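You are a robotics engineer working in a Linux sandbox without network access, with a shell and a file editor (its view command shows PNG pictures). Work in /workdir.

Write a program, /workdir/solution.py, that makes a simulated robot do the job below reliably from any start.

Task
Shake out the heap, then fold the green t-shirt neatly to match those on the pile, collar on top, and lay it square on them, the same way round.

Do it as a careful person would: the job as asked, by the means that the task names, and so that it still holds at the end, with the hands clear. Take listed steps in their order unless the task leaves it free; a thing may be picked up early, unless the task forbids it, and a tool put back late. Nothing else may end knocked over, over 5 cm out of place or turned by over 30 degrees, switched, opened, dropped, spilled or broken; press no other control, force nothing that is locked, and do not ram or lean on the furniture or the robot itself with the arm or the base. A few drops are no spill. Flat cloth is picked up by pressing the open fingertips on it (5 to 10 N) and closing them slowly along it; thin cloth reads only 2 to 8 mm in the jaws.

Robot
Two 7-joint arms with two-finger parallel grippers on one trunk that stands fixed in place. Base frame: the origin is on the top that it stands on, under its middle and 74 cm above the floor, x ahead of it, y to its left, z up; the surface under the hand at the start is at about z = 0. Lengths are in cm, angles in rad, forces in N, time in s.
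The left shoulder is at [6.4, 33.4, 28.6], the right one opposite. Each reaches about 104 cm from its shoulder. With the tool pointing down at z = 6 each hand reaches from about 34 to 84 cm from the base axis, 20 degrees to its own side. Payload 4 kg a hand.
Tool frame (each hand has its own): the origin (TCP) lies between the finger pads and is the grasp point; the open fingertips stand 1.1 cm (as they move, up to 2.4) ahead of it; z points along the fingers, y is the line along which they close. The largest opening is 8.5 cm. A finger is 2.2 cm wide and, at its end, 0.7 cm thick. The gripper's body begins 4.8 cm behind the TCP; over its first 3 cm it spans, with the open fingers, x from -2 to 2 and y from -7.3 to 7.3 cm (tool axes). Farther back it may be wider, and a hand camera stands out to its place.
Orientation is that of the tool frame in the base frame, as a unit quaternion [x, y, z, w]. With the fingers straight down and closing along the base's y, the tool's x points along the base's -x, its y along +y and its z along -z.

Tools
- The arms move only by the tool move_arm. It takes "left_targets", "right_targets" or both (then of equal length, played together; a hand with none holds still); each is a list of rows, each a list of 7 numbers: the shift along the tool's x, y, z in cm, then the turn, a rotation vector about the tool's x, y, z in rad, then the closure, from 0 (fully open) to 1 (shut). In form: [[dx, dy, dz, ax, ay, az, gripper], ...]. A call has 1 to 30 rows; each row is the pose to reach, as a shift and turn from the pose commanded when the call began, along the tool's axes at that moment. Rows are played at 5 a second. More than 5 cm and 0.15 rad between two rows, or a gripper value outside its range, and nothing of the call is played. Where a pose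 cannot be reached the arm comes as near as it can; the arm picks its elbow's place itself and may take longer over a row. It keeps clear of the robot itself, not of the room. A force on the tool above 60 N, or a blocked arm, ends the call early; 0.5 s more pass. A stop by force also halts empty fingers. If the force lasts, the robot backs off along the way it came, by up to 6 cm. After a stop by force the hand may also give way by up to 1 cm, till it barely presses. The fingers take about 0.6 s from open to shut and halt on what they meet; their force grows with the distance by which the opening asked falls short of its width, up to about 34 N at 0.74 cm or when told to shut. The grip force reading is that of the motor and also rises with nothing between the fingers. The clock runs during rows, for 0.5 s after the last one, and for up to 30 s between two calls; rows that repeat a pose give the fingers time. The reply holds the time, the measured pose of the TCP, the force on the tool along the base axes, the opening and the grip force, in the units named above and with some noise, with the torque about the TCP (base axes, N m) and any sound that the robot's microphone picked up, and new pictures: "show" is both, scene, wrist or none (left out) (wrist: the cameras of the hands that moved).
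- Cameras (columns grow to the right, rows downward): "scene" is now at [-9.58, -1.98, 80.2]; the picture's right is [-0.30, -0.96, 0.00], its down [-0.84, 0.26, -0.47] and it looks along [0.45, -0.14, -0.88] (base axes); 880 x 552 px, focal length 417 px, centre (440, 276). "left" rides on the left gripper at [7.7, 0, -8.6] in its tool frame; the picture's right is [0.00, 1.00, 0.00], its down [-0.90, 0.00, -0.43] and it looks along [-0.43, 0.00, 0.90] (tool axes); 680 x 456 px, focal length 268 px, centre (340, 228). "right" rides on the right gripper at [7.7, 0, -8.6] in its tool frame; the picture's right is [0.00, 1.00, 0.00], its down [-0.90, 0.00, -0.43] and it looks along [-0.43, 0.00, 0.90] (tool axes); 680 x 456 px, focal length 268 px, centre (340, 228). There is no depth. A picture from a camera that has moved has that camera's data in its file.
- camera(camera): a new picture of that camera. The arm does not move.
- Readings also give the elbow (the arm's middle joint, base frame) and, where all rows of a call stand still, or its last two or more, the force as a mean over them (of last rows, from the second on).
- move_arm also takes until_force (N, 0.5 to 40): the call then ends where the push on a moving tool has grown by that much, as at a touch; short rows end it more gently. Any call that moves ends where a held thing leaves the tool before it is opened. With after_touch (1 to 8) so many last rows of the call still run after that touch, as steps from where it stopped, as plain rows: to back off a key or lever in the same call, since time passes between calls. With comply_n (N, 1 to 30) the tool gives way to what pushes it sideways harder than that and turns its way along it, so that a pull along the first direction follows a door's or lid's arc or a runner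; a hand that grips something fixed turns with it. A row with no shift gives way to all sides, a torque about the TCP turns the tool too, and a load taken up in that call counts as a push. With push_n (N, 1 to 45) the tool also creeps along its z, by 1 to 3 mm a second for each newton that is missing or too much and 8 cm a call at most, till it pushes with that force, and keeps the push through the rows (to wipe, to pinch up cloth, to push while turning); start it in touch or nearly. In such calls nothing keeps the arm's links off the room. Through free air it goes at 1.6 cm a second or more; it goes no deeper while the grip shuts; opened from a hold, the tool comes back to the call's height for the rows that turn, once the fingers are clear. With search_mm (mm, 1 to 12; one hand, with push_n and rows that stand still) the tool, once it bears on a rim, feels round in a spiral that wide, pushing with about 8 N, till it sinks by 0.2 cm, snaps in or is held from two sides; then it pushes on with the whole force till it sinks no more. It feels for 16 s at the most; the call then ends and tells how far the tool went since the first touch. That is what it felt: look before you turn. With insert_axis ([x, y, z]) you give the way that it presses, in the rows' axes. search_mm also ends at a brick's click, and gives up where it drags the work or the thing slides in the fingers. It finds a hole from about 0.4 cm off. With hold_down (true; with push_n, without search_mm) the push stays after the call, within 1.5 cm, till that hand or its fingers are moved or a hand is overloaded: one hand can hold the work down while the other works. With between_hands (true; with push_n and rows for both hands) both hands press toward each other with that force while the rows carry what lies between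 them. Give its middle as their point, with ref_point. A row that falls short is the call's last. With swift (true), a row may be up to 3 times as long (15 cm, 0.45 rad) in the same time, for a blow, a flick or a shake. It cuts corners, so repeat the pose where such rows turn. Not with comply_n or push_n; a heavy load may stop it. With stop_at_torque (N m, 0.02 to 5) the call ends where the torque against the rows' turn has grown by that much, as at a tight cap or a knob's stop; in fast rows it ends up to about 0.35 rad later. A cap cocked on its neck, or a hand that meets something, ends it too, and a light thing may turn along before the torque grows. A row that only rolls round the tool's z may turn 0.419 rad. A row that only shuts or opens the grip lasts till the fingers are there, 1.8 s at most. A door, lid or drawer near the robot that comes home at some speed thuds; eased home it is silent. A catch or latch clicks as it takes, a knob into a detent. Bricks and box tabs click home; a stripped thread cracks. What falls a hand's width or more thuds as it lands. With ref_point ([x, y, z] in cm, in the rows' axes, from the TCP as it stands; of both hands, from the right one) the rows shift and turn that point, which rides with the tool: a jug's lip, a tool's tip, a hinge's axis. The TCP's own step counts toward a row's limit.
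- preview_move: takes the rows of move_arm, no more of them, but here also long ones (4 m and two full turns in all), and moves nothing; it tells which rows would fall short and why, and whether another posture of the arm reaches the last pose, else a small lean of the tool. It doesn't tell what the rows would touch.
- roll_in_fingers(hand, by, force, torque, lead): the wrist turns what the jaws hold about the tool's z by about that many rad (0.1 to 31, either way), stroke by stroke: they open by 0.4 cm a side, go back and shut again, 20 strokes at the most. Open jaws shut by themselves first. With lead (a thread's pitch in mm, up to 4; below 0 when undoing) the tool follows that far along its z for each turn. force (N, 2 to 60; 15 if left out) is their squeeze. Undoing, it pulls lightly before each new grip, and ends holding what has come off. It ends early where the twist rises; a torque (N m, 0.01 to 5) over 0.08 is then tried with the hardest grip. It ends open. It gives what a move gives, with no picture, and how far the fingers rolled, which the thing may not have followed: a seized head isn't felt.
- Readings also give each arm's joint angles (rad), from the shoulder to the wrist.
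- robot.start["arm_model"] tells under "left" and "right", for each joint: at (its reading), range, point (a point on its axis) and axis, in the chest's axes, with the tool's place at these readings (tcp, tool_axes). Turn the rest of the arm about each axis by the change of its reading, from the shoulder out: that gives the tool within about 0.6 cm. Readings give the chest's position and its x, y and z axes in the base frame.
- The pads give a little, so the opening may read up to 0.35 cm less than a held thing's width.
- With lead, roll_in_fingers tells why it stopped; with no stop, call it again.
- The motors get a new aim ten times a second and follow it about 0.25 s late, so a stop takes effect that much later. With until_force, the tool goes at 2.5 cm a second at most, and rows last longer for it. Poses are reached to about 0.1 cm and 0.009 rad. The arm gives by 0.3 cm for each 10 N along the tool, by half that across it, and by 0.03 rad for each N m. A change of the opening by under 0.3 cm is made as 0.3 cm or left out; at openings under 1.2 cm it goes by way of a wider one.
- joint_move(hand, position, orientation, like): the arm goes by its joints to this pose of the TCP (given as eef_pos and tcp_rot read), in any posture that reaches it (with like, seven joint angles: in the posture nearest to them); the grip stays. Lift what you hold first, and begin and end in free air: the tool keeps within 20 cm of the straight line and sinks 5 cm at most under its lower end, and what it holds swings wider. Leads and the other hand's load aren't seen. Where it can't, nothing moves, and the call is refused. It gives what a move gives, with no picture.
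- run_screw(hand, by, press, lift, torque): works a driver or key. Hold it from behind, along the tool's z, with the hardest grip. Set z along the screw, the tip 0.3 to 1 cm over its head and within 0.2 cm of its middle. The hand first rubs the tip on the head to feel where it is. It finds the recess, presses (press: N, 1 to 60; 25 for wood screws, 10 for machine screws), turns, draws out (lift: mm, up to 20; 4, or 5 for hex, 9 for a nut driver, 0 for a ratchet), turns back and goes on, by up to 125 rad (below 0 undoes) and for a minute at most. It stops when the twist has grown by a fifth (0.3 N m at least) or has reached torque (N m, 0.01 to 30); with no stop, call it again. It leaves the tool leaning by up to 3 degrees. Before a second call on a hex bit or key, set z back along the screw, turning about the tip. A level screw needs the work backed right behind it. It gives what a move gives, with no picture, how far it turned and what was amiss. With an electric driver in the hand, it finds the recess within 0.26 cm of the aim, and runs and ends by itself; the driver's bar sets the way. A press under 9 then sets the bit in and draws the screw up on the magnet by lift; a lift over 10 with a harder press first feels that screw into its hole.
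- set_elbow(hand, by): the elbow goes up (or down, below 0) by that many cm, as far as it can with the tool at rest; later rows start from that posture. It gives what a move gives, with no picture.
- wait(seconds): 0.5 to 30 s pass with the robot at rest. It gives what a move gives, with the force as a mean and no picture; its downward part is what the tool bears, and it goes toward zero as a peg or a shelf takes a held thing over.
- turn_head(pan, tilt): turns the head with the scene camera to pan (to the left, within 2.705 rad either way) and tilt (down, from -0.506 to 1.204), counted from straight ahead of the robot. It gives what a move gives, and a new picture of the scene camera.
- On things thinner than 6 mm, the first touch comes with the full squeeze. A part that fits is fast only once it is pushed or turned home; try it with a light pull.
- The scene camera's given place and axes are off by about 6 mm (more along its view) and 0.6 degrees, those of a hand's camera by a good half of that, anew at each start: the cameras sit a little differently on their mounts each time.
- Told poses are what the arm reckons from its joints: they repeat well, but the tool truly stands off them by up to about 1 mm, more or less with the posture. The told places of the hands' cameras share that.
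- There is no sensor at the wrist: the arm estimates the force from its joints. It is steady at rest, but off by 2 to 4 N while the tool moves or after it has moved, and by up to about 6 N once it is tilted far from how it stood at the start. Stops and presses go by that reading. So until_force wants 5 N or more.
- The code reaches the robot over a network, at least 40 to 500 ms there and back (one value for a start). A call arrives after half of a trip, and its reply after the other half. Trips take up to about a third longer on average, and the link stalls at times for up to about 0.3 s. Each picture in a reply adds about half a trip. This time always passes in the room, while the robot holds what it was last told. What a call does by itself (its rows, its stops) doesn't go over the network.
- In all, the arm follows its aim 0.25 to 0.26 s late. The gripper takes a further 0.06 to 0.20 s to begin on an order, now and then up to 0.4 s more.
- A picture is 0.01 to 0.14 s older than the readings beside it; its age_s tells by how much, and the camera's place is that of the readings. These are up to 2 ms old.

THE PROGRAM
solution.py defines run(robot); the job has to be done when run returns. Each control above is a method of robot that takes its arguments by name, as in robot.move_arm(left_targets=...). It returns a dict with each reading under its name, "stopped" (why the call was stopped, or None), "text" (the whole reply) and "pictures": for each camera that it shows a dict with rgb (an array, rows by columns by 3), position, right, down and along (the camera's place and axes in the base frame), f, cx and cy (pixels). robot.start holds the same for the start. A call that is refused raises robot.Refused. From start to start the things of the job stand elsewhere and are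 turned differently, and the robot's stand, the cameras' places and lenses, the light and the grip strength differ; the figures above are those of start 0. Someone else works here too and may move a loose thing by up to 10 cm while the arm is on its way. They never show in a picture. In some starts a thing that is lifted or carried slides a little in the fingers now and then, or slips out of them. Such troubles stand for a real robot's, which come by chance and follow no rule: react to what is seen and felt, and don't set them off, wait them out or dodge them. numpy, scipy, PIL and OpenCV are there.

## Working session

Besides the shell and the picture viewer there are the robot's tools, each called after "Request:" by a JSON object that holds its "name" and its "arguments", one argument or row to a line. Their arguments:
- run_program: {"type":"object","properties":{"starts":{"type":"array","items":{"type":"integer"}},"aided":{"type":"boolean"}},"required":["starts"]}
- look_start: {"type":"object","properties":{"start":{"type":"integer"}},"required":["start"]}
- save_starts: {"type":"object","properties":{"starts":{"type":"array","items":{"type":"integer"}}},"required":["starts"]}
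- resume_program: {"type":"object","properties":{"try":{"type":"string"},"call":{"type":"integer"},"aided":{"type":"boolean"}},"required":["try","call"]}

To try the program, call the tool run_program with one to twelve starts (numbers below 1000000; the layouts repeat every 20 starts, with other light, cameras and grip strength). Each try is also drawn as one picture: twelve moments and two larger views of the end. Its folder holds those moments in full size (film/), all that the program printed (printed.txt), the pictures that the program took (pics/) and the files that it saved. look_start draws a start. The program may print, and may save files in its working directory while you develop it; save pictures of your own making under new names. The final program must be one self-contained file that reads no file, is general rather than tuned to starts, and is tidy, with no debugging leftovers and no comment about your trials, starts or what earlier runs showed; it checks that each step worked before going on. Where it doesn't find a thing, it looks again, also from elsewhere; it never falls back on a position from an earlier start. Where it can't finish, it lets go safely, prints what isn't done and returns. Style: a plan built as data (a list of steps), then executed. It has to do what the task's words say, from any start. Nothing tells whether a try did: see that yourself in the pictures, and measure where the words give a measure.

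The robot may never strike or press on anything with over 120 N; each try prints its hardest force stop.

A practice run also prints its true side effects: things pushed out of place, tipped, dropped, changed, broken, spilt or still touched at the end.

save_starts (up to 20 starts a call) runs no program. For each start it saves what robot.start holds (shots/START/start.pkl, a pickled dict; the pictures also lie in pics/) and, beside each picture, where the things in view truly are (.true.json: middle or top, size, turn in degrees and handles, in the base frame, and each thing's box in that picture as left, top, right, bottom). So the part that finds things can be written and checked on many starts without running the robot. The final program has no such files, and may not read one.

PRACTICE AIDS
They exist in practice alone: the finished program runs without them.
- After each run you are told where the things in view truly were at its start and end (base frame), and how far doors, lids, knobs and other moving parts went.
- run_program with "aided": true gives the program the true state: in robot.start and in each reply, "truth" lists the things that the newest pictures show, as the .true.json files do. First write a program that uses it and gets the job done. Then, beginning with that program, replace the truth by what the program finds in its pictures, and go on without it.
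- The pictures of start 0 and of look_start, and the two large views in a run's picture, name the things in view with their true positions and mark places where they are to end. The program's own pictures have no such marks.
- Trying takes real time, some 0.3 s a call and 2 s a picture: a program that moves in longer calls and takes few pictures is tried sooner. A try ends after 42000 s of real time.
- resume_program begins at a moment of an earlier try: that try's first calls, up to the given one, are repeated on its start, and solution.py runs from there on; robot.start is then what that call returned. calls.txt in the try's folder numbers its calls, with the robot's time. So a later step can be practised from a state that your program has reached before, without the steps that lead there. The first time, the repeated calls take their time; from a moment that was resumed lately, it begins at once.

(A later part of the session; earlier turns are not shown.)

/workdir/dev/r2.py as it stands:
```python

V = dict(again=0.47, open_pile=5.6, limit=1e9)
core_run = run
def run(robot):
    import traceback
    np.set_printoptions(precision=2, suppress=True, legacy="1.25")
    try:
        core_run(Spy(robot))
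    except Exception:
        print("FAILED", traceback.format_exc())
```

```bash
cd /workdir/dev; ls; wc -l c1.py c2.py c3.py c4.py dbg.py r2.py; cat mk.py; cat c1.py
```

```text
c1.py
c1_009.py
c1_011.py
c1_012.py
c2.py
c2_009.py
c2_011.py
c2_012.py
c3.py
c3_008.py
c3_009.py
c3_011.py
c3_012.py
c4.py
c4_012.py
common.py
core12.py
dbg.py
dbg_012.py
dry.sh
e9.py
f11.py
fake.py
fin.py
h9.py
kin.py
l48.py
lg.py
lib0.py
m9.py
mk.py
p1.py
p2.py
p3.py
p4.py
q.py
r1.py
r1_009.py
r2.py
r2_012.py
s1.py
s11.py
s9.py
t.py
t2.py
t3.py
t4.py
v8.py
w9.py
z2d.py
  271 c1.py
  195 c2.py
  358 c3.py
   41 c4.py
   54 dbg.py
   10 r2.py
  929 total
open('/workdir/solution.py','w').write(''.join(open(f).read() for f in ('c1.py','c2.py','c3.py','c4.py','dbg.py','r2.py')))
"""Shake out a t-shirt, fold it like those on the pile and lay it on them.

Every stage is a pinch with both hands, a lift that lets the cloth hang flat, and a laying path.
A path that turns back half way leaves a fold, with the part laid first underneath.
Lengths are in cm and angles in degrees; a heading is counted from the base's x towards its y.
"""
from collections import namedtuple
from contextlib import suppress

import cv2
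import numpy as np
from scipy.ndimage import gaussian_filter1d
from scipy.optimize import least_squares
from scipy.spatial.transform import Rotation as Rot

HANDS = ("left", "right")
SIDE = {"left": 1, "right": -1}
UP = np.array([0.0, 0.0, 1.0])

# The robot.
SHOULDER = {"left": np.array([6.4, 33.4, 28.6]), "right": np.array([6.4, -33.4, 28.6])}
WRIST_REACH = (26.0, 69.0)      # from the shoulder to the wrist
UPPER_ARM, FOREARM = 42.1, 31.4
ELBOW_BACK = {"left": 20.0, "right": 3.0}       # how far it may swing behind the shoulder
WRIST_BEND = 114
HEAD = np.array([-15.0, 0.0, 79.0])
WRIST = 31.0                    # from the wrist to the TCP
TIP = 2.4                       # from the TCP to the shut fingertips
OPENING = 8.5
CAMERA = np.array([7.7, 0.0, -8.6 - TIP])       # from the fingertips, in the tool's axes


class Trouble(Exception):
    """A step did not work; the text says what was seen or felt."""


# ---------------------------------------------------------------- geometry

def heading(angle):
    return np.array([np.cos(np.radians(angle)), np.sin(np.radians(angle)), 0.0])


def bearing(v):
    return float(np.degrees(np.arctan2(v[1], v[0])))


def wrap(angle):
    return (angle + 180) % 360 - 180


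def level(p, z=0.0):
    return np.array([p[0], p[1], z], float)


def span(a, b):
    return float(np.hypot(a[0] - b[0], a[1] - b[1]))


class Frame(namedtuple("Frame", "origin angle")):
    """A place and a heading; at() counts along the heading, to its left and upward."""

    def at(self, along=0.0, left=0.0, up=0.0):
        along, left, up = (np.asarray(v, float)[..., None] for v in (along, left, up))
        return self.origin + along * heading(self.angle) + left * heading(self.angle + 90) + up * UP

    def moved(self, along=0.0, left=0.0, up=0.0):
        return Frame(self.at(along, left, up), self.angle)

    def turned(self, angle):
        return Frame(self.origin, self.angle + angle)

    def local(self, p):
        d = np.asarray(p) - self.origin
        return d @ heading(self.angle), d @ heading(self.angle + 90)


class Pose(namedtuple("Pose", "tip yaw lean", defaults=(np.zeros(3),))):
    """A hand: where its shut fingertips are, the heading of its camera side, and how far
    (the length of lean) and which way its fingers point off straight down."""

    @classmethod
    def of(cls, tcp, axes):
        z = axes[:, 2]
        lean = heading(bearing(z)) * np.degrees(np.arctan2(np.hypot(z[0], z[1]), -z[2]))
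        upright = Rot.from_rotvec(-np.radians(np.cross(lean, UP))).apply(axes[:, 0])
        return cls(tcp + TIP * z, bearing(upright), lean)

    @property
    def axes(self):
        x = heading(self.yaw)
        upright = np.column_stack([x, np.cross(x, UP), -UP])
        return Rot.from_rotvec(np.radians(np.cross(self.lean, UP))).as_matrix() @ upright

    @property
    def tcp(self):
        return self.tip - TIP * self.axes[:, 2]

    def lifted(self, height):
        return self._replace(tip=self.tip + height * UP)

    def backed(self, distance):
        return self._replace(tip=self.tip - distance * self.axes[:, 2])

    def roll(self, hand):
        """The wrist's turn from its middle position."""
        return wrap(self.yaw - bearing(self.tip - SHOULDER[hand]))

    def in_reach(self, hand, jaws_level=False):
        """The same pose, leaned just enough for the arm to reach it with the elbow forward and clear of the head."""
        pose, outward = self, heading(bearing(self.tip - SHOULDER[hand]))
        if jaws_level:
            outward = heading(self.yaw) * np.copysign(1, outward @ heading(self.yaw))
        for _ in range(55):
            fingers = pose.axes[:, 2]
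            wrist = pose.tcp - WRIST * fingers
            arm = wrist - SHOULDER[hand]
            reach = np.linalg.norm(arm)
            rise = np.arcsin(arm[2] / reach) + np.arccos(min(1, (UPPER_ARM ** 2 + reach ** 2 - FOREARM ** 2) / (2 * UPPER_ARM * reach)))
            elbow = UPPER_ARM * (np.cos(rise) * heading(bearing(arm)) + np.sin(rise) * UP)
            if reach < WRIST_REACH[0] or UPPER_ARM * np.cos(rise) < -ELBOW_BACK[hand]:
                pose = pose._replace(lean=pose.lean - outward)
            elif reach > WRIST_REACH[1] or (arm - elbow) @ fingers < FOREARM * np.cos(np.radians(WRIST_BEND)):
                pose = pose._replace(lean=pose.lean + outward)
            elif np.linalg.norm(wrist - HEAD) < 18:
                pose = pose._replace(lean=pose.lean - heading(bearing(wrist - HEAD)))
            else:
                break
        return pose

    def towards(self, goal, hand, t):
        """The pose part of the way to goal; the wrist turns the way that avoids its stop."""
        swing = wrap(bearing(goal.tip - SHOULDER[hand]) - bearing(self.tip - SHOULDER[hand]))
        turn = goal.roll(hand) - self.roll(hand) + swing
        if abs(wrap(turn)) < 20:
            turn = wrap(turn)
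        return Pose(self.tip + (goal.tip - self.tip) * t, self.yaw + turn * t,
                    self.lean + (goal.lean - self.lean) * t)


class Arm:
    """Kinematics of one arm, to name its elbow-up posture for a pose."""

    def __init__(self, start, hand):
        model, chest = start["arm_model"][hand], np.array(start["chest position"])
        self.hand, self.zero, self.range = hand, np.array(model["at"]), np.array(model["range"])
        self.points, self.axes = np.array(model["point"]) + chest, np.array(model["axis"])
        self.tcp, self.tool = np.array(model["tcp"]) + chest, Rot.from_matrix(np.array(model["tool_axes"]).T)

    def forward(self, q):
        turn, shift, points, axes = Rot.identity(), np.zeros(3), [], []
        for point, axis, angle in zip(self.points, self.axes, q - self.zero):
            points.append(turn.apply(point) + shift)
            axes.append(turn.apply(axis))
            joint = Rot.from_rotvec(axis * angle)
            shift, turn = shift + turn.apply(point - joint.apply(point)), turn * joint
        return turn.apply(self.tcp) + shift, turn * self.tool, np.array(points), np.array(axes)

    def posture(self, pose):
        side, goal = SIDE[self.hand], Rot.from_matrix(pose.axes)
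        outward = bearing(pose.tcp - WRIST * pose.axes[:, 2] - SHOULDER[self.hand])
        q = np.array([np.radians(90 + wrap(-side * outward - 90)), 0.5, 0, 1.5, 0, 1.1, 0])
        tcp, tool, _, _ = self.forward(q)
        q[6] = -side * np.radians(wrap(pose.yaw - Pose.of(tcp, tool.as_matrix()).yaw))
        for _ in range(25):
            tcp, tool, points, axes = self.forward(q)
            error = np.r_[(pose.tcp - tcp) / 100, 0.3 * (goal * tool.inv()).as_rotvec()]
            jacobian = np.vstack([np.cross(axes, (tcp - points) / 100).T, 0.3 * axes.T])
            jacobian[:, 2] = 0
            step = jacobian.T @ np.linalg.solve(jacobian @ jacobian.T + 1e-4 * np.eye(6), error)
            q = np.clip(q + step * 0.3 / max(0.3, np.abs(step).max()), *self.range.T)
        return q


# ---------------------------------------------------------------- motion

class Leg(namedtuple("Leg", "poses opening rows", defaults=(None, 1))):
    """A straight piece of a move: goals by hand, the opening at its end, and its least number of rows."""


def lifted(poses, height):
    return {h: pose.lifted(height) for h, pose in poses.items()}


def backed(poses, distance):
    return {h: pose.backed(distance) for h, pose in poses.items()}


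class Hands:
    """Moves both hands along legs, and keeps the newest readings and the trail of poses that they have passed."""

    def __init__(self, robot):
        self.robot, self.readings, self.trail = robot, robot.start, []
        self.opening = {h: OPENING * float(not self.shut(h)) for h in HANDS}

    def pose(self, hand):
        axes = Rot.from_quat(self.readings[hand + "_tcp_rot"]).as_matrix()
        return Pose.of(np.array(self.readings[hand + "_eef_pos"], float), axes)

    def poses(self):
        return {h: self.pose(h) for h in HANDS}

    def width(self, hand):
        return self.readings[hand + "_width"]

    def shut(self, hand):
        return self.width(hand) < 1.5

    def rows(self, legs, step, turn):
        hands = list(legs[0].poses)
        now = {h: (self.pose(h), self.opening[h]) for h in hands}
        rows = []
        for leg in legs:
            goal = {h: (leg.poses[h].in_reach(h), now[h][1] if leg.opening is None else leg.opening) for h in hands}
            count = leg.rows
            for h in hands:
                way = [now[h][0].towards(goal[h][0], h, t) for t in np.linspace(0, 1, 7)]
                for a, b in zip(way, way[1:]):
                    angle = np.degrees(Rot.from_matrix(a.axes.T @ b.axes).magnitude())
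                    count = max(count, int(np.ceil(6 * max(np.linalg.norm(b.tcp - a.tcp) / step, angle / turn))))
            for t in np.arange(1, count + 1) / count:
                rows.append({h: (now[h][0].towards(goal[h][0], h, t), now[h][1] + (goal[h][1] - now[h][1]) * t)
                             for h in hands})
            now = goal
        return rows

    def play(self, rows, options):
        """Plays the rows in one call; returns how far from the last one the hands are then."""
        targets = {}
        for h in rows[0]:
            here = self.pose(h)
            targets[h + "_targets"] = [
                [*(here.axes.T @ (pose.tcp - here.tcp)).tolist(),
                 *Rot.from_matrix(here.axes.T @ pose.axes).as_rotvec().tolist(),
                 float(np.clip(1 - opening / OPENING, 0, 1))] for pose, opening in (row[h] for row in rows)]
        self.readings = self.robot.move_arm(**targets, **options)
        gaps = np.array([max(np.linalg.norm(self.pose(h).tip - row[h][0].tip) for h in row) for row in rows])
        passed = rows[:np.flatnonzero(gaps < gaps.min() + 0.5)[-1] + 1]
        self.trail += [{**self.poses(), **{h: row[h][0] for h in row}} for row in passed]
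        self.opening.update({h: opening for h, (_, opening) in passed[-1].items()})
        return gaps[-1]

    def move(self, *legs, step=4.6, **options):
        """Plays the legs, step cm a row at most. With until_force it tells whether the move was stopped."""
        rows = self.rows(legs, *((11, 18) if "swift" in options else (step, 7.8)))
        for first in range(0, len(rows), 30):
            gap = self.play(rows[first:first + 30], options)
            if self.readings["stopped"] and "until_force" in options:
                return True
            if self.readings["stopped"] or gap > 2.5:
                raise Trouble(self.readings["stopped"] or "an arm fell short of its goal")
        return False

    def travel(self, hand, pose):
        """Takes an empty hand through free air to the pose: by its joints, or else feeling its way along a line."""
        pose, here = pose.in_reach(hand), self.pose(hand)
        if np.linalg.norm(pose.tip - here.tip) < 0.5 and np.allclose(pose.axes, here.axes, atol=0.03):
            return
        try:
            self.readings = self.robot.joint_move(
                hand=hand, position=pose.tcp.tolist(), orientation=Rot.from_matrix(pose.axes).as_quat().tolist(),
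                like=Arm(self.robot.start, hand).posture(pose).tolist())
        except self.robot.Refused:
            self.move(Leg({hand: pose}), until_force=15.0)
        if self.readings["stopped"]:
            raise Trouble(self.readings["stopped"])

    def look_down(self, hand, spot, yaw, height=48.0):
        """A picture from that height straight above the spot."""
        pose = Pose(np.zeros(3), yaw, 7.5 * heading(yaw))
        self.travel(hand, pose._replace(tip=level(spot, height) - pose.axes @ CAMERA))
        return self.robot.camera(camera=hand)["pictures"][hand]
```

```bash
cd /workdir/dev; cat c2.py
```

```text
# ---------------------------------------------------------------- seeing

CELL = 0.2      # of a top view


def project(picture, points):
    """The column, row and depth at which a picture shows the points."""
    d = np.asarray(points) - picture["position"]
    depth = np.maximum(d @ picture["along"], 1e-3)
    return np.stack([picture["cx"] + picture["f"] * (d @ picture["right"]) / depth,
                     picture["cy"] + picture["f"] * (d @ picture["down"]) / depth], -1)


def disc(radius):
    size = 2 * int(round(radius / CELL)) + 1
    return cv2.getStructuringElement(cv2.MORPH_ELLIPSE, (size, size))


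class Patch(namedtuple("Patch", "points outline emblem")):
    """A piece of green cloth from above: its points, those round its edge and those of its print."""

    @property
    def area(self):
        return len(self.points) * CELL ** 2

    @property
    def middle(self):
        return self.points.mean(axis=0)

    def edge(self, frame, lefts):
        """Where the cloth ends along the frame's heading, on lines that far to its left (0 if they miss it)."""
        along, left = frame.local(self.outline)
        crossings = [along[(abs(left - offset) < 0.75 * CELL) & (along > 0)] for offset in np.atleast_1d(lefts)]
        return np.array([c.min() + CELL if len(c) else 0.0 for c in crossings])


def pile_pixels(picture, green, pile):
    """The part of a picture that shows the pile; green at its rim goes to the pile or to other cloth, whichever is nearer."""
    inner, outer = (cv2.fillConvexPoly(np.zeros(green.shape, np.uint8),
                                       cv2.convexHull(project(picture, pile.corners(margin)).astype(np.int32)), 1)
                    for margin in (-1.5, 1.5))
    green = green.astype(np.uint8)
    other = cv2.morphologyEx(green & (1 - outer), cv2.MORPH_OPEN, np.ones((7, 7), np.uint8))
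    seeds = np.select([inner > 0, green == 0, other > 0], [1, 2, 3]).astype(np.int32)
    parts = cv2.watershed(np.dstack([255 * (green | inner)] * 3), seeds)
    return cv2.dilate((parts == 1).astype(np.uint8), np.ones((3, 3), np.uint8)) > 0


def patches(picture, around, radius, pile=None):
    """The pieces of green cloth near a point, taken to lie at its height; the largest comes first."""
    red, green, blue = cv2.split(cv2.GaussianBlur(picture["rgb"].astype(np.float32), (0, 0), 0.9))
    greenness = (green - 0.65 * red - 0.35 * blue) / (green + 12)
    greenness -= np.median(greenness[green >= np.median(green)])
    if pile is not None:
        greenness[pile_pixels(picture, greenness > 0.14, pile)] = 0
    steps = np.arange(-radius, radius, CELL)
    grid = Frame(np.asarray(around, float), 0).at(steps[:, None], steps[None, :])
    pixels = project(picture, grid).astype(np.float32)
    greenness, light = (cv2.remap(layer, pixels, None, cv2.INTER_LINEAR) for layer in (greenness, red))
    cloth = cv2.morphologyEx((greenness > 0.14).astype(np.uint8), cv2.MORPH_OPEN, disc(0.2))
    found = []
    for contour in cv2.findContours(cv2.morphologyEx(cloth, cv2.MORPH_CLOSE, disc(0.6)),
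                                    cv2.RETR_EXTERNAL, cv2.CHAIN_APPROX_NONE)[0]:
        inside = cv2.drawContours(np.zeros_like(cloth), [contour], 0, 1, -1)
        if inside.sum() * CELL ** 2 > 15:
            usual = np.median(light[(inside & cloth) > 0])
            core = cv2.erode(inside, disc(0.6)) > 0
            emblem = core & (light > 2.1 * usual) & (greenness < 0.14)
            found.append(Patch(grid[inside > 0], grid[contour[:, 0, 1], contour[:, 0, 0]], grid[emblem]))
    return sorted(found, key=lambda patch: -patch.area)


def largest(picture, around, radius, pile):
    found = patches(picture, around, radius, pile)
    if not found or found[0].area < 100:
        raise Trouble("the green shirt is not in view")
    return found[0]


def lined_up(points, angles, ways=(0,)):
    """The heading, of those given, across which the points fall into the sharpest lines."""
    def sharpness(angle):
        depths = [points @ heading(angle + way) / CELL for way in ways]
        counts = [gaussian_filter1d(np.bincount((d - d.min()).astype(int) + 6, minlength=300) * 1.0, 1.5) for d in depths]
        return sum(c @ c for c in counts)
    return float(max(angles, key=sharpness))


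def printed(picture, around, radius=30, pile=None, reach=100):
    """The piece of cloth with the most print within reach of the point."""
    found = [patch._replace(emblem=patch.emblem[np.linalg.norm(patch.emblem - around, axis=1) < reach])
             for patch in patches(picture, around, radius, pile)]
    found = [patch for patch in found if len(patch.emblem) * CELL ** 2 > 8]
    if not found:
        raise Trouble("no printed green cloth is in view")
    return max(found, key=lambda patch: len(patch.emblem))


class Block(namedtuple("Block", "frame length width")):
    """A box on the table, with its frame in the middle of its top. A pile's frame heads away from the collar."""

    @classmethod
    def of(cls, patch):
        middle = patch.emblem.mean(axis=0)
        near = patch.outline[np.linalg.norm(patch.outline - middle, axis=1) < 16]
        angle = lined_up(near, np.arange(0, 90, 0.5), (0, 90))
        lines = np.arange(-6, 6.1, 0.5)
        frame = min((Frame(middle, wrap(angle + turn)) for turn in (0, 90, 180, 270)),
                    key=lambda f: np.median(patch.edge(f, lines)))      # the print lies nearest to the fold
        fold, collar = np.median(patch.edge(frame, lines)), np.percentile(patch.edge(frame.turned(180), lines), 90)
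        frame = frame.moved((fold - collar) / 2)
        sides = [np.percentile(patch.edge(frame.turned(turn), lines), 35) for turn in (90, -90)]
        left, right = np.minimum(sides, min(sides) + 1.5)               # other cloth may touch one side
        return cls(frame.moved(0, (left - right) / 2), fold + collar, left + right)

    @property
    def top(self):
        return float(self.frame.origin[2])

    def corners(self, margin=0.0):
        along, left, up = np.meshgrid([-1, 1], [-1, 1], [-self.top, 0])
        return self.frame.at(along * (self.length / 2 + margin), left * (self.width / 2 + margin), up).reshape(-1, 3)

    def distance(self, points):
        along, left = self.frame.local(points)
        out = np.stack([abs(along) - self.length / 2, abs(left) - self.width / 2, points[..., 2] - self.top])
        return np.linalg.norm(np.maximum(out, 0), axis=0) + np.minimum(out.max(axis=0), 0)


def locate_print(pictures, around):
    """From several views by one camera: the middle of a print, and the pixels by which that camera is off."""
    seen = [project(picture, printed(picture, around).emblem.mean(axis=0)) for picture in pictures]

    def misses(x):
        return np.concatenate([project(picture, x[:3]) + x[3:] - pixel for picture, pixel in zip(pictures, seen)])
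    fit = least_squares(misses, np.r_[around, 0, 0])
    if np.abs(fit.fun).max() > 2 or np.abs(fit.x[3:]).max() > 14:
        raise Trouble("the views of the pile do not agree")
    return fit.x[:3], fit.x[3:]


def heap_ends(patch, angle=None):
    """The two ends of a heap, left one first, each as a frame that heads out of the heap. They are the sleeves:
    the points farthest apart, or those farthest to each side of a shirt that was laid along that heading."""
    if angle is None:
        apart = np.linalg.norm(patch.outline[:, None] - patch.outline[None], axis=2)
        tips = sorted(patch.outline[list(np.unravel_index(apart.argmax(), apart.shape))], key=lambda p: p @ heading(-25))
    else:
        tips = [patch.outline[np.argmax(patch.outline @ heading(angle + turn))] for turn in (90, -90)]
    corners = [patch.points[np.linalg.norm(patch.points - tip, axis=1) < 3.0].mean(axis=0) for tip in tips]
    return [Frame(corner, bearing(corner - patch.middle)) for corner in corners]


def print_frame(shirt, angle):
    """The middle of the print's collar end, on a shirt that lies with its hem roughly towards that heading."""
    frame = Frame(shirt.emblem.mean(axis=0), lined_up(shirt.emblem, angle + np.arange(-15, 15.1, 0.5)))
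    along, left = frame.local(shirt.emblem)
    return frame.moved(np.percentile(along, 0.5), np.percentile(left, (1, 99)).mean())


def straight_edge(shirt, frame, half):
    """The edge ahead of the frame, as a frame on it that heads out of the cloth, and how far it is from straight."""
    lefts = np.arange(-half, half + 0.1, 0.5)
    ends = shirt.edge(frame, lefts)
    slope, middle = np.polyfit(lefts, ends, 1)
    return frame.moved(middle).turned(-np.degrees(np.arctan(slope))), float(np.abs(ends - middle - slope * lefts).max())


def sides(shirt, frame):
    """The frame moved sideways to the middle of the cloth, and the cloth's width there."""
    left, right = (np.median(shirt.edge(frame.turned(turn), np.arange(-1.5, 1.6, 0.5))) for turn in (90, -90))
    return frame.moved(0, (left - right) / 2), left + right


def collar_tips(shirt, frame):
    """The two ends of the neckline, by hand; the frame lies on the print and heads towards the hem."""
    along, left = frame.local(shirt.outline)
    tips = {h: shirt.outline[np.argmax(0.25 * SIDE[h] * left - along - 9 * (abs(left) > 10))] for h in HANDS}
    if span(*tips.values()) < 3:
        tips = {h: frame.at(-shirt.edge(frame.turned(180), -5.0 * SIDE[h])[0], 5.0 * SIDE[h]) for h in HANDS}
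    return tips


def shoulders(shirt, frame, distance):
    """The points of the shoulder seams that lie that far from the ends of the neckline, by hand."""
    found = {}
    for h, tip in collar_tips(shirt, frame).items():
        along, left = Frame(tip, frame.angle).local(shirt.outline)
        ring = (abs(np.hypot(along, left) - distance) < CELL) & (SIDE[h] * left > 0)
        if not ring.any():
            raise Trouble("a shoulder does not show")
        found[h] = shirt.outline[ring][np.argmin(along[ring])]
    return found
```

```bash
cd /workdir/dev; cat c3.py
```

```text
# ---------------------------------------------------------------- the place of work

# Points of a hand that is ready to pinch, from its fingertips in the tool's axes.
HAND = np.array([[sx * x, sy * y, -back] for sx in (-1, 0, 1) for sy in (-1, 0, 1) for x, y, back in
                 ((1.1, 2.4, 0), (1.3, 2.9, 3.8), (1.8, 4.6, 5.8), (2, 6.3, 8), (2, 6.3, 10.5), (3.8, 3.8, 12.5),
                  (4.5, 4.5, 20))] + [[x, y, -back] for x in (6, 9.7) for y in (-2, 2) for back in (9, 13)])
FOOT = (5.5, 9.0)       # radius and height of the foot of the head's mast
MAST = (Block(Frame(np.array([-4, 0, 14.0]), 0), 21.6, 6.4), Block(Frame(np.array([-7, 0, 90.0]), 0), 19, 5))
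TABLE = Frame(33 * heading(45), 45)                         # on the front edge of the robot's top, heading off it
AISLE = Frame(np.zeros(3), bearing(SHOULDER["left"]))       # from the mast to the left arm's base
WORK = 25                                                   # the heading across the top in front of the robot

# Where the left hand waits while the right one looks, and where the right one waits while the left passes the mast.
IN_FRONT, BEHIND = Pose(np.array([34.0, 34.0, 36.0]), -40), Pose(np.array([-20.0, 25.0, 36.0]), 170)
PASSING, ASIDE = Pose(AISLE.at(15, 0, 38), -100), Pose(np.array([30.0, -12.0, 36.0]), -30)

PINCH = 3.2             # the opening from which two layers are pinched
CLOTH = 0.4             # the height of a shirt that lies flat
TILT = -55              # the fingers' lean as they lay the shoulders down
PRINT_DEPTH = 8.5       # from the collar's tips to the print
SIDE_FOLD = 9.2         # from the shirt's middle line to the fold on its left
GRIPS = {"left": 2.2, "right": 15.2}        # from the half fold to where each hand takes that side


def approach(pose):
    """The points that a hand sweeps while it comes in along its fingers."""
    return np.vstack([pose.backed(distance).tip + HAND @ pose.axes.T for distance in range(0, 16, 2)])


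def off_mast(points):
    foot = np.maximum(np.hypot(points[:, 0], points[:, 1]) - FOOT[0], points[:, 2] - FOOT[1])
    return min(foot.min(), *(np.maximum(block.distance(points), FOOT[1] - points[:, 2]).min() for block in MAST))


def half_apart(poses):
    return span(poses["left"].tip, poses["right"].tip) / 2


def in_aisle(spot):
    return span(spot, SHOULDER["left"]) < 24


def check_place(spot):
    if TABLE.local(spot)[0] > 0 or max(span(spot, shoulder) for shoulder in SHOULDER.values()) > 72:
        raise Trouble("the shirt lies where the hands cannot take it")


class Lane(namedtuple("Lane", "frame room cameras", defaults=({"left": -90, "right": -90},))):
    """A line along which the shirt is laid, how far the hands may go on it, and to which side each hand's camera is."""

    def abreast(self, along, up, half, lean=0.0):
        """Both hands side by side, with the jaws along the lane and the fingers leaned that way."""
        frame, along = self.frame, np.clip(along, -self.room, self.room)
        return {h: Pose(frame.at(along, SIDE[h] * half, up), frame.angle + self.cameras[h], lean * heading(frame.angle))
                for h in HANDS}


def in_line(frame, left, up):
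    """Both hands on a line along a half-folded shirt, with the jaws across it; the frame lies on its fold."""
    ahead, across = heading(frame.angle), heading(frame.angle - 90) * np.clip(-2.2 * left, 0, 20)
    right = Pose(frame.at(-GRIPS["right"], left, up), frame.angle, 7 * ahead + across).in_reach("right")
    return {"right": right,
            "left": Pose(frame.at(-GRIPS["left"], left, up), frame.angle, (right.lean @ ahead - 18) * ahead + across)}


class Site(namedtuple("Site", "hem collar hang fold cramped")):
    """The lanes for laying the hem flat, for laying the collar flat, for hanging by the shoulders and for the half fold."""

    @classmethod
    def beside(cls, pile):
        """In front of the robot, if the pile leaves room there; else in the aisle and on the pile's own top."""
        rightward = heading(TABLE.angle - 90)
        room = (pile.corners() @ rightward).min()
        if room > 22:
            hem, collar, fold = (Frame(np.array([x, y, 0.0]) + np.clip(room - needs, -6, 0) * rightward, angle)
                                 for x, y, angle, needs in ((32, 1, WORK, 39), (15, 0, 0, 35), (17, 1, WORK, 34)))
            return cls(Lane(hem, 16), Lane(collar, 34), Lane(fold.moved(5), 0), Lane(fold, 21), False)
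        outward, inward = {"left": 90, "right": -90}, {"left": -90, "right": 90}
        fold = Lane(pile.frame.moved(7.3 - pile.length / 2, -3), 21, inward)
        while off_mast(approach(fold.abreast(0, 1.6, 13, TILT)["left"])) < 1.6:
            fold = fold._replace(frame=fold.frame.moved(0, -0.5))
        return cls(Lane(AISLE.moved(20.5), 10, outward), Lane(AISLE.moved(9, 3), 16.5, outward),
                   Lane(fold.frame.moved(10, 4), 0, inward), fold, True)


# ---------------------------------------------------------------- the job

class Job:
    """The steps of the plan, and what they have found out so far."""

    def __init__(self, robot):
        self.robot, self.hands = robot, Hands(robot)
        self.camera_offset = np.zeros(2)
        self.pile = self.site = None
        self.handled = False        # whether the shirt has left the heap in which it was found
        self.laid_along = None      # the heading along which it was last laid out
        self.fold = None            # the half fold, as a frame that heads away from the collar
        self.length = None          # from there to the collar

    # -- looking

    def corrected(self, picture):
        return dict(picture, cx=picture["cx"] + self.camera_offset[0], cy=picture["cy"] + self.camera_offset[1])

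    def look(self, spot, roll=-70):
        """A picture from above by the right hand, with its wrist rolled that far and the left hand out of the way."""
        if in_aisle(spot) != (self.hands.pose("left").tip[0] < 0):
            self.hands.travel("right", ASIDE)
            self.hands.travel("left", PASSING)
        self.hands.travel("left", BEHIND if in_aisle(spot) else IN_FRONT)
        yaw = bearing(spot - SHOULDER["right"]) + (-15 if in_aisle(spot) else roll)
        return self.corrected(self.hands.look_down("right", spot, yaw))

    def search(self, find):
        """Looks round with the head until find makes something of the picture."""
        pan, tilt = self.robot.start["head pan, tilt"]
        for turn in (0, 0.6, -0.6, 1.3):
            try:
                return find(self.robot.turn_head(pan=pan + turn, tilt=tilt)["pictures"]["scene"])
            except Trouble as trouble:
                reason = trouble
                self.hands.travel("left", BEHIND if self.hands.pose("left").tip[0] < 0 else IN_FRONT)
        raise reason

    def see_shirt(self, spot):
        spot = level(spot, CLOTH)
        return printed(self.look(spot, -30), spot, 36, self.pile)

    # -- handling

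    def fit_in(self, hand, end, outward_lean=8.0):
        """The pose for pinching an end of the heap that keeps the hand off the pile and the mast."""
        def choice(turn, lean):
            outward = end.angle + 8 + turn
            yaw = outward + self.site.hem.cameras[hand] - 90 * SIDE[hand]
            pose = Pose(level(end.origin), yaw, -lean * heading(outward)).in_reach(hand, True)
            points = approach(pose)
            clearance = min(off_mast(points) - 0.7, self.pile.distance(points).min())
            swing = abs(wrap(bearing(pose.backed(WRIST + 15).tip - SHOULDER[hand]) + 30 * SIDE[hand]))
            crowding = max(0.0, 1.2 - clearance) + max(0.0, abs(pose.roll(hand)) - 165) + max(0.0, swing - 143) / 10
            cost = abs(turn) / 30 + abs(pose.lean @ heading(outward) + outward_lean) / 14 + crowding + crowding ** 2
            return cost, clearance, pose
        check_place(end.origin)
        _, clearance, pose = min((choice(turn, lean) for turn in range(-90, 91, 10) for lean in range(-24, 21, 4)),
                                 key=lambda option: option[0])
        if clearance < -1:
            raise Trouble("there is no room for the %s hand at the heap" % hand)
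        return pose

    def pinch(self, poses, surface, opening=PINCH):
        """Presses the open fingertips on the cloth, closes them along it and lifts it a little."""
        poses = {h: pose._replace(tip=level(pose.tip, surface)).in_reach(h, True) for h, pose in poses.items()}
        poses = {h: pose.lifted(np.abs(pose.axes[2, :2]) @ (1.1, opening / 2)) for h, pose in poses.items()}
        if any(np.linalg.norm(self.hands.pose(h).tip - pose.tip) > 6 for h, pose in poses.items()):
            for hand in ("right", "left"):
                self.hands.travel(hand, poses[hand].backed(21))
            self.hands.move(Leg(backed(poses, 13), opening))
        widths = opening * np.array([1, 1, 0.67, 0.33, 0])
        heights = 0.1 - 0.022 * np.maximum(0, widths - 1) ** 2      # the tips close along an arc
        try:
            self.hands.move(Leg(lifted(poses, 1.2), opening), *(Leg(lifted(poses, z), w) for z, w in zip(heights, widths)),
                            Leg(lifted(poses, 0.25)), Leg(lifted(poses, 3.0)))
        finally:
            self.hands.trail = []
        self.check_hold()
        return poses

    def check_hold(self):
        empty = [h for h in HANDS if self.hands.width(h) < 0.08]
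        if empty:
            raise Trouble("nothing is in the %s hand" % " and the ".join(empty))

    def stretch(self, line, most):
        """Draws the hands apart, at most until the cloth between them is taut; returns half their distance then.
        line gives their poses for half their distance."""
        taut = self.hands.move(Leg(line(most)), step=0.5, until_force=5.0)
        self.check_hold()
        return half_apart(self.hands.poses()) - 0.5 if taut else most

    def shake(self, line, heights):
        self.hands.move(*(Leg(line(height)) for height in heights for _ in range(2)), swift=True)
        self.check_hold()

    def lay(self, path, angle, step=4.6):
        """Follows the path, opens the jaws at its end and draws the hands straight up from the shirt, laid at that angle."""
        self.hands.move(*map(Leg, path), step=step)
        self.check_hold()
        end = path[-1]
        self.hands.move(Leg(lifted(end, 0.5), PINCH + 0.3), Leg(lifted(end, 1.5), rows=3), Leg(lifted(end, 15)))
        self.laid_along = angle

    def let_go(self):
        """Carries the shirt back the way it came, if it is held, opens the jaws and draws the hands clear."""
        hands = self.hands
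        if any(map(hands.shut, HANDS)):
            if hands.trail:
                self.handled, self.laid_along = True, None
                with suppress(Trouble, self.robot.Refused):
                    hands.move(*map(Leg, hands.trail[::-1]))
            hands.move(Leg(hands.poses(), PINCH + 0.3, 4))
            if any(map(hands.shut, HANDS)):
                raise Trouble("the jaws do not open")
        low = {h: pose for h, pose in hands.poses().items() if pose.tip[2] < 14}
        if low:
            hands.move(Leg(backed(low, 15)))

    # -- steps

    def find_pile(self):
        """Finds the pile by its print; views from three sides also tell how far the hand's camera is off."""
        spot = self.search(lambda picture: printed(picture, np.array([25.0, -10.0, 5.0]), 60)).emblem.mean(axis=0)
        self.camera_offset = np.zeros(2)
        spot = printed(self.look(spot), spot).emblem.mean(axis=0)
        aside = 12 * heading(bearing(spot - SHOULDER["right"]) + 35)
        pictures = [self.look(spot + aside), self.look(spot, -150), self.look(spot)]
        spot, self.camera_offset = locate_print(pictures, spot)
        self.pile = Block.of(printed(self.corrected(pictures[-1]), spot, reach=13))

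    def feel_pile(self):
        """Finds the height of the pile's top by a light touch."""
        frame = self.pile.frame
        touch = {"right": Pose(frame.origin, bearing(frame.origin - SHOULDER["right"]) - 70)}
        self.hands.trail = []
        self.hands.move(Leg(lifted(touch, 2.8), 0.0), Leg(lifted(touch, 2.8), rows=2))
        felt = self.hands.move(Leg(lifted(touch, -2.0)), step=0.25, until_force=5.0)
        top = self.hands.pose("right").tip[2] + 0.1
        self.hands.move(Leg(lifted(touch, 25), OPENING))
        if not felt or top > self.pile.top + 2.1:
            raise Trouble("the pile's top is not felt where it was seen")
        self.pile = self.pile._replace(frame=Frame(level(frame.origin, top), frame.angle))

    def measure_pile(self):
        """Measures the pile from straight above, and follows it if it has been moved."""
        pile = self.pile
        for _ in range(3):
            spot = pile.frame.origin
            picture = self.look(spot)
            pile = Block.of(printed(picture, printed(picture, spot, reach=13).emblem.mean(axis=0), reach=11))
            if span(pile.frame.origin, spot) < 3:
                break
        if not 12 < pile.width < pile.length < 30:
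            raise Trouble("the pile's outline is not that of a folded shirt")
        self.pile, self.site = pile, Site.beside(pile)

    def shake_out(self):
        """Lifts the heap by its two ends, shakes it and lays it down with the hem flat."""
        heap = self.search(lambda picture: largest(picture, np.array([20.0, -5.0, 2.0]), 55, self.pile))
        spot, lane = level(heap.middle, CLOTH), self.site.hem
        check_place(spot)
        ends = heap_ends(largest(self.look(spot, -135), spot, 35, self.pile), self.laid_along)
        left = self.fit_in("left", ends[0])
        right = self.fit_in("right", ends[1], 8 + max(0.0, left.lean @ heading(ends[0].angle)) / 2)
        poses = self.pinch({"left": left, "right": right}, -0.1)
        half = np.clip(half_apart(poses), 12, 20.5) if self.handled else 20.5
        self.handled = True
        self.hands.move(Leg(backed(poses, 16)), Leg(lane.abreast(-1, 37.6, half)))
        half = self.stretch(lambda half: lane.abreast(-1, 37.6, half), 23.4)
        self.shake(lambda up: lane.abreast(-1, up, half), (31.6, 41.6, 31.6, 39.6))
        path = ((4, 33, 0), (1.5, 30.5, 0), (-10, 17.9, 1.2), (-13, 14.6, 1.7), (-16, 8.6, 3.5))
        self.lay([lane.abreast(along, up, max(half - slack, 11)) for along, up, slack in path], lane.frame.angle)

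    def spread(self):
        """Lifts the shirt by its hem, shakes it and lays it down with the shoulders flat."""
        laid, lane = self.site.hem.frame, self.site.collar
        spot = laid.at(-3, 0, CLOTH)
        shirt = largest(self.look(spot, -30), spot, 36, self.pile)
        hem, bow = straight_edge(shirt, Frame(shirt.middle, laid.angle), 9)
        middle, width = sides(shirt, hem.moved(-6))
        if bow > 3 or not 24 < width < 36 or abs(hem.angle - laid.angle) > 25:
            raise Trouble("the hem does not lie open")
        half = width / 2 - 2.8
        poses = self.pinch({h: Pose(middle.at(shirt.edge(middle, SIDE[h] * half)[0] - 3.5, SIDE[h] * half),
                                    middle.angle + lane.cameras[h]) for h in HANDS}, 0.0)
        half = half_apart(poses)
        self.hands.move(Leg(lane._replace(frame=middle).abreast(-4, 15, half)), Leg(lane.abreast(8, 43, half - 0.2)))
        half = self.stretch(lambda half: lane.abreast(8, 43, half), half + 1)
        self.shake(lambda up: lane.abreast(8, up, half), (47, 40, 47, 44))
        path = ((0, 44), (1.5, 38), (12, 25.5), (16.5, 21), (27, 11), (33.5, 7))
        self.lay([lane.abreast(along, up, half) for along, up in path], lane.frame.angle)

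    def halve(self):
        """Lifts the shirt by its shoulders and lays its upper half back over the lower one."""
        laid, hang, lane = self.site.collar.frame, self.site.hang, self.site.fold
        shirt = self.see_shirt(laid.at(11))
        frame = print_frame(shirt, laid.angle)
        seams = shoulders(shirt, frame, 7.0 if self.site.cramped else 8.5)
        if not 19 < span(*seams.values()) < 31:
            raise Trouble("the shoulders do not lie open")
        poses = self.pinch({h: Pose(seams[h] + 2.3 * heading(frame.angle), frame.angle + lane.cameras[h])
                            for h in HANDS}, 0.0)
        half = half_apart(poses)
        taken = lane._replace(frame=Frame((poses["left"].tip + poses["right"].tip) / 2, frame.angle))
        self.hands.move(Leg(taken.abreast(5, 15, half)), Leg(taken.abreast(5, 42 + hang.frame.origin[2], half - 0.2)),
                        Leg(hang.abreast(0, 42, half - 0.2)))
        half = self.stretch(lambda half: hang.abreast(0, 42, half), half + 1)
        self.shake(lambda up: hang.abreast(0, up, half), (46, 39, 46, 42))
        path = ((-2.2, 40, 0), (-0.7, 35, 0), (8.3, 27, 0), (20.8, 15, 0),
                (13, 13, 0.3), (6, 9, 0.7), (0.7, 4.5, 1), (0, 1.6, 1))
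        path = [lane.abreast(along, up, half - 0.3 * (up < 10), TILT * part) for along, up, part in path]
        if self.site.cramped:       # keeps the right wrist over the shirt, as there may be no room beyond the pile
            for poses in path:
                poses["right"] = poses["right"]._replace(lean=poses["right"].lean + 12 * heading(lane.frame.angle - 90))
        self.lay(path, lane.frame.angle, step=3.3)

    def measure_half(self):
        """Finds the half fold, and checks that it is straight and gives the length of the shirts on the pile."""
        end, cramped = self.site.fold.frame, self.site.cramped
        if cramped:
            spot = self.pile.frame.at(up=2 * CLOTH)
            shirt = printed(self.look(spot), spot)
        else:
            self.measure_pile()
            shirt = self.see_shirt(end.at(4))
        frame = print_frame(shirt, end.angle)
        aside = frame.local(self.pile.frame.origin)[1] if cramped else 0.0
        edge, bow = straight_edge(shirt, frame.moved(0, aside), 8.5)
        self.fold = Frame(edge.at(0, -aside), (edge.angle + frame.angle) / 2)
        self.length = PRINT_DEPTH + frame.local(self.fold.origin)[0]
        crooked = bow > 1.5 or abs(self.length - self.pile.length) > 2.2 or abs(edge.angle - frame.angle) > 9
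        if crooked and not cramped:
            raise Trouble("the half fold is not straight, or not as long as the pile")

    def take_side(self):
        """Pinches both halves along the line on which the shirt's left side is to fold."""
        poses = in_line(self.fold, SIDE_FOLD, 0)
        surface, opening = (self.pile.top, V["open_pile"]) if self.site.cramped else (0.0, 4.8)
        self.pinch(poses, surface, opening)
        if self.hands.width("right") < V["again"]:        # too thin for both halves
            self.pinch_again(poses, surface, opening)

    def pinch_again(self, poses, surface, opening):
        low = {"right": self.hands.pose("right").lifted(-1.5)}
        self.hands.move(Leg(low), Leg(low, opening, 4))
        self.pinch({"right": poses["right"]}, surface, opening)

    def stack(self):
        """Lifts the shirt by that line, which folds its left side, and lays it on the pile so that the right one folds under."""
        fold, goal = self.fold, self.pile.frame.moved(self.length / 2 - 0.45)
        midway = Frame((fold.origin + goal.origin) / 2, fold.angle + wrap(goal.angle - fold.angle) / 2)
        self.hands.move(Leg(in_line(fold, SIDE_FOLD - 3, 14)), Leg(in_line(fold, SIDE_FOLD - 14, 36)),
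                        Leg(in_line(midway, 4, 37.6)), Leg(in_line(goal, 8.8, 35.5)), Leg(in_line(goal, 8.8, 35.5), rows=2))
        self.check_hold()
        self.hands.move(Leg(in_line(goal, 6.9, 34)), Leg(in_line(goal, -10.1, 17.5)), step=3)
        path = ((-5.1, 14), (-0.6, 7.5), (3.9, 3.2), (7.4, 1.7))
        self.lay([in_line(goal, left, up) for left, up in path], goal.angle, step=2.5)

    def inspect(self):
        """Compares the outline and the print of the stack with the pile as it was."""
        pile, frame = self.pile, self.pile.frame.moved(up=1.8)
        self.hands.move(Leg({"left": self.hands.pose("left").lifted(12)}))
        stack = printed(self.look(frame.origin), frame.origin, reach=13)
        emblem = print_frame(stack, frame.angle)
        over = [stack.edge(frame.turned(turn), np.arange(-8, 8.1, 2)).max() - size / 2
                for turn, size in ((0, pile.length), (180, pile.length), (90, pile.width), (270, pile.width))]
        if abs(frame.local(emblem.origin)[1]) > 2 or abs(emblem.angle - frame.angle) > 8 or max(over) > 2.5:
            raise Trouble("the shirt does not lie square on the pile")
```

```bash
cd /workdir/dev; cat c4.py; echo ------; cat dbg.py; echo -----; cat r2.py
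```

```text
# ---------------------------------------------------------------- the plan

FIND, SHAKE, SPREAD, HALVE, CHECK = "find the pile", "shake out the heap", "spread the shirt", "fold it in half", "check the fold"
Step = namedtuple("Step", "name action back")       # back: the steps to go on from after a first, second, ... failure
PLAN = [
    Step(FIND, Job.find_pile, [FIND, FIND]),
    Step("feel the pile's height", Job.feel_pile, [FIND, FIND]),
    Step("measure the pile", Job.measure_pile, [FIND, FIND]),
    Step(SHAKE, Job.shake_out, [SHAKE, SHAKE, SHAKE]),
    Step(SPREAD, Job.spread, [SPREAD, SHAKE, SHAKE]),
    Step(HALVE, Job.halve, [HALVE, HALVE, SHAKE]),
    Step(CHECK, Job.measure_half, [CHECK, SHAKE]),
    Step("take it by its side", Job.take_side, [CHECK, CHECK]),
    Step("fold its sides under and lay it on the pile", Job.stack, [SHAKE]),
    Step("get it square on the pile", Job.inspect, []),
]


def run(robot):
    job, names = Job(robot), [step.name for step in PLAN]
    ways_back = {step.name: list(step.back) for step in PLAN}
    index = 0
    while index < len(PLAN):
        step = PLAN[index]
        try:
            step.action(job)
            index += 1
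            continue
        except (Trouble, robot.Refused) as trouble:
            print("Could not %s: %s." % (step.name, trouble))
        try:
            job.let_go()
        except (Trouble, robot.Refused) as trouble:
            print("Could not draw the hands clear: %s." % trouble)
            break
        if not ways_back[step.name]:
            break
        index = names.index(ways_back[step.name].pop(0))
    print("Not done: %s." % "; ".join(names[index:]) if index < len(PLAN) else "The shirt lies folded on the pile.")
------


# ---- development logging
import time as _time
_print = print
def print(*a):
    with open('log.txt', 'a') as f: _print(*a, file=f)
JOBS = []
def _tap(owner, name, text):
    f = getattr(owner, name) if not isinstance(owner, dict) else owner[name]
    def call(*a, **k):
        r = f(*a, **k); print(text(r, *a)); return r
    owner.__setitem__(name, call) if isinstance(owner, dict) else setattr(owner, name, call)
_tap(Job, "__init__", lambda r, job, *a: JOBS.append(job) or "job")
_tap(globals(), "locate_print", lambda r, *a: f"pile seen {r[0]} {r[1]}")
_tap(globals(), "straight_edge", lambda r, *a: f"edge {r}")
_tap(globals(), "print_frame", lambda r, *a: f"print {r}")
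_tap(globals(), "shoulders", lambda r, *a: f"shoulders {r} {span(*r.values()):.1f}")
_tap(Job, "stretch", lambda r, job, line, most: f"stretch {r:.2f} of {most:.2f}")
_tap(Job, "fit_in", lambda r, *a: f"G1 {r}")
_tap(Job, "see_shirt", lambda r, job, *a: f"pile is {job.pile}")
_tap(Job, "take_side", lambda r, job: f"half-folded {job.fold} length {job.length:.2f}")
_tap(Job, "feel_pile", lambda r, job: f"pile felt {job.pile.top:.2f}")
PLAN = [s._replace(action=getattr(Job, s.action.__name__)) for s in PLAN]
class Spy:
    def __init__(s, robot):
        s.__dict__.update(robot=robot, start=robot.start, Refused=robot.Refused, t0=_time.time(), n=0, t=0)
    def __getattr__(s, name):
        def call(**kw):
            import traceback
            tag = "/".join(f.name for f in traceback.extract_stack()[:-1] if f.filename == __file__ and f.name not in ("run", "move", "play", "core_run", "call"))
            s.n += 1
            if s.t > V["limit"] and tag == "shake_out/pinch/travel": raise SystemError("time")
            F = V.get("fault")
            if F and F[0] == tag and name == "move_arm" and F[1] + "_targets" in kw and kw[F[1] + "_targets"][-1][6] > .99 and F[3] > 0:
                V["fault"] = F[:3] + (F[3] - 1,); rows = kw[F[1] + "_targets"]; print("FAULT", F)
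                if F[2] == "miss":
                    for row in rows[:-1]: row[2] = min(row[2], rows[-1][2] + 0.5)
                else:
                    k = len(rows) // 2 if tag == "stack" else 0
                    for row in rows[k:k + 4]: row[6] = 0.65
            if name == "move_arm" and tag.startswith(("take_side", "stack")) and len(kw.get("right_targets", [])) > 6: kw["show"] = "wrist"
            try: r = getattr(s.robot, name)(**kw)
            except Exception as e: print(f"#{s.n} {tag} {name} REFUSED {e}"); raise
            s.t = r.get("t") or s.t
            hs = [h for h in HANDS if h + "_targets" in kw or kw.get("hand") == h]
            print(f"#{s.n} {tag} {name} rows={len(kw.get(hs[0] + '_targets', [])) if hs else ''} t={r.get('t')} real={_time.time()-s.t0:.0f} {'PIC' if r.get('pictures') else ''} {r.get('stopped') or ''}", *[f"\n    {h[0]} p={r[h+'_eef_pos']} F={r[h+'_force']} w={r[h+'_width']} g={r[h+'_grip_force']} q={np.round(r[h+'_joint angles'],2).tolist()}" for h in hs])
            for l in r["text"].split("\n"):
                if l and not l.startswith(("taken", "stopped in row", "stops so far", "left_", "right_", "t:", "chest", "head", "left joints", "right joints")): print("    !", l)
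            for t in r.get("truth") or []:
                if "club" in t["name"]: print("    T", t["centre"], t["own_corners"], t["neck"], t["lies_open"])
                if "folded" in t["name"] and t["centre"][2] > 4.5: print("    P", t["centre"], t.get("yaw"))
            return r
        return call
-----

V = dict(again=0.47, open_pile=5.6, limit=1e9)
core_run = run
def run(robot):
    import traceback
    np.set_printoptions(precision=2, suppress=True, legacy="1.25")
    try:
        core_run(Spy(robot))
    except Exception:
        print("FAILED", traceback.format_exc())
```

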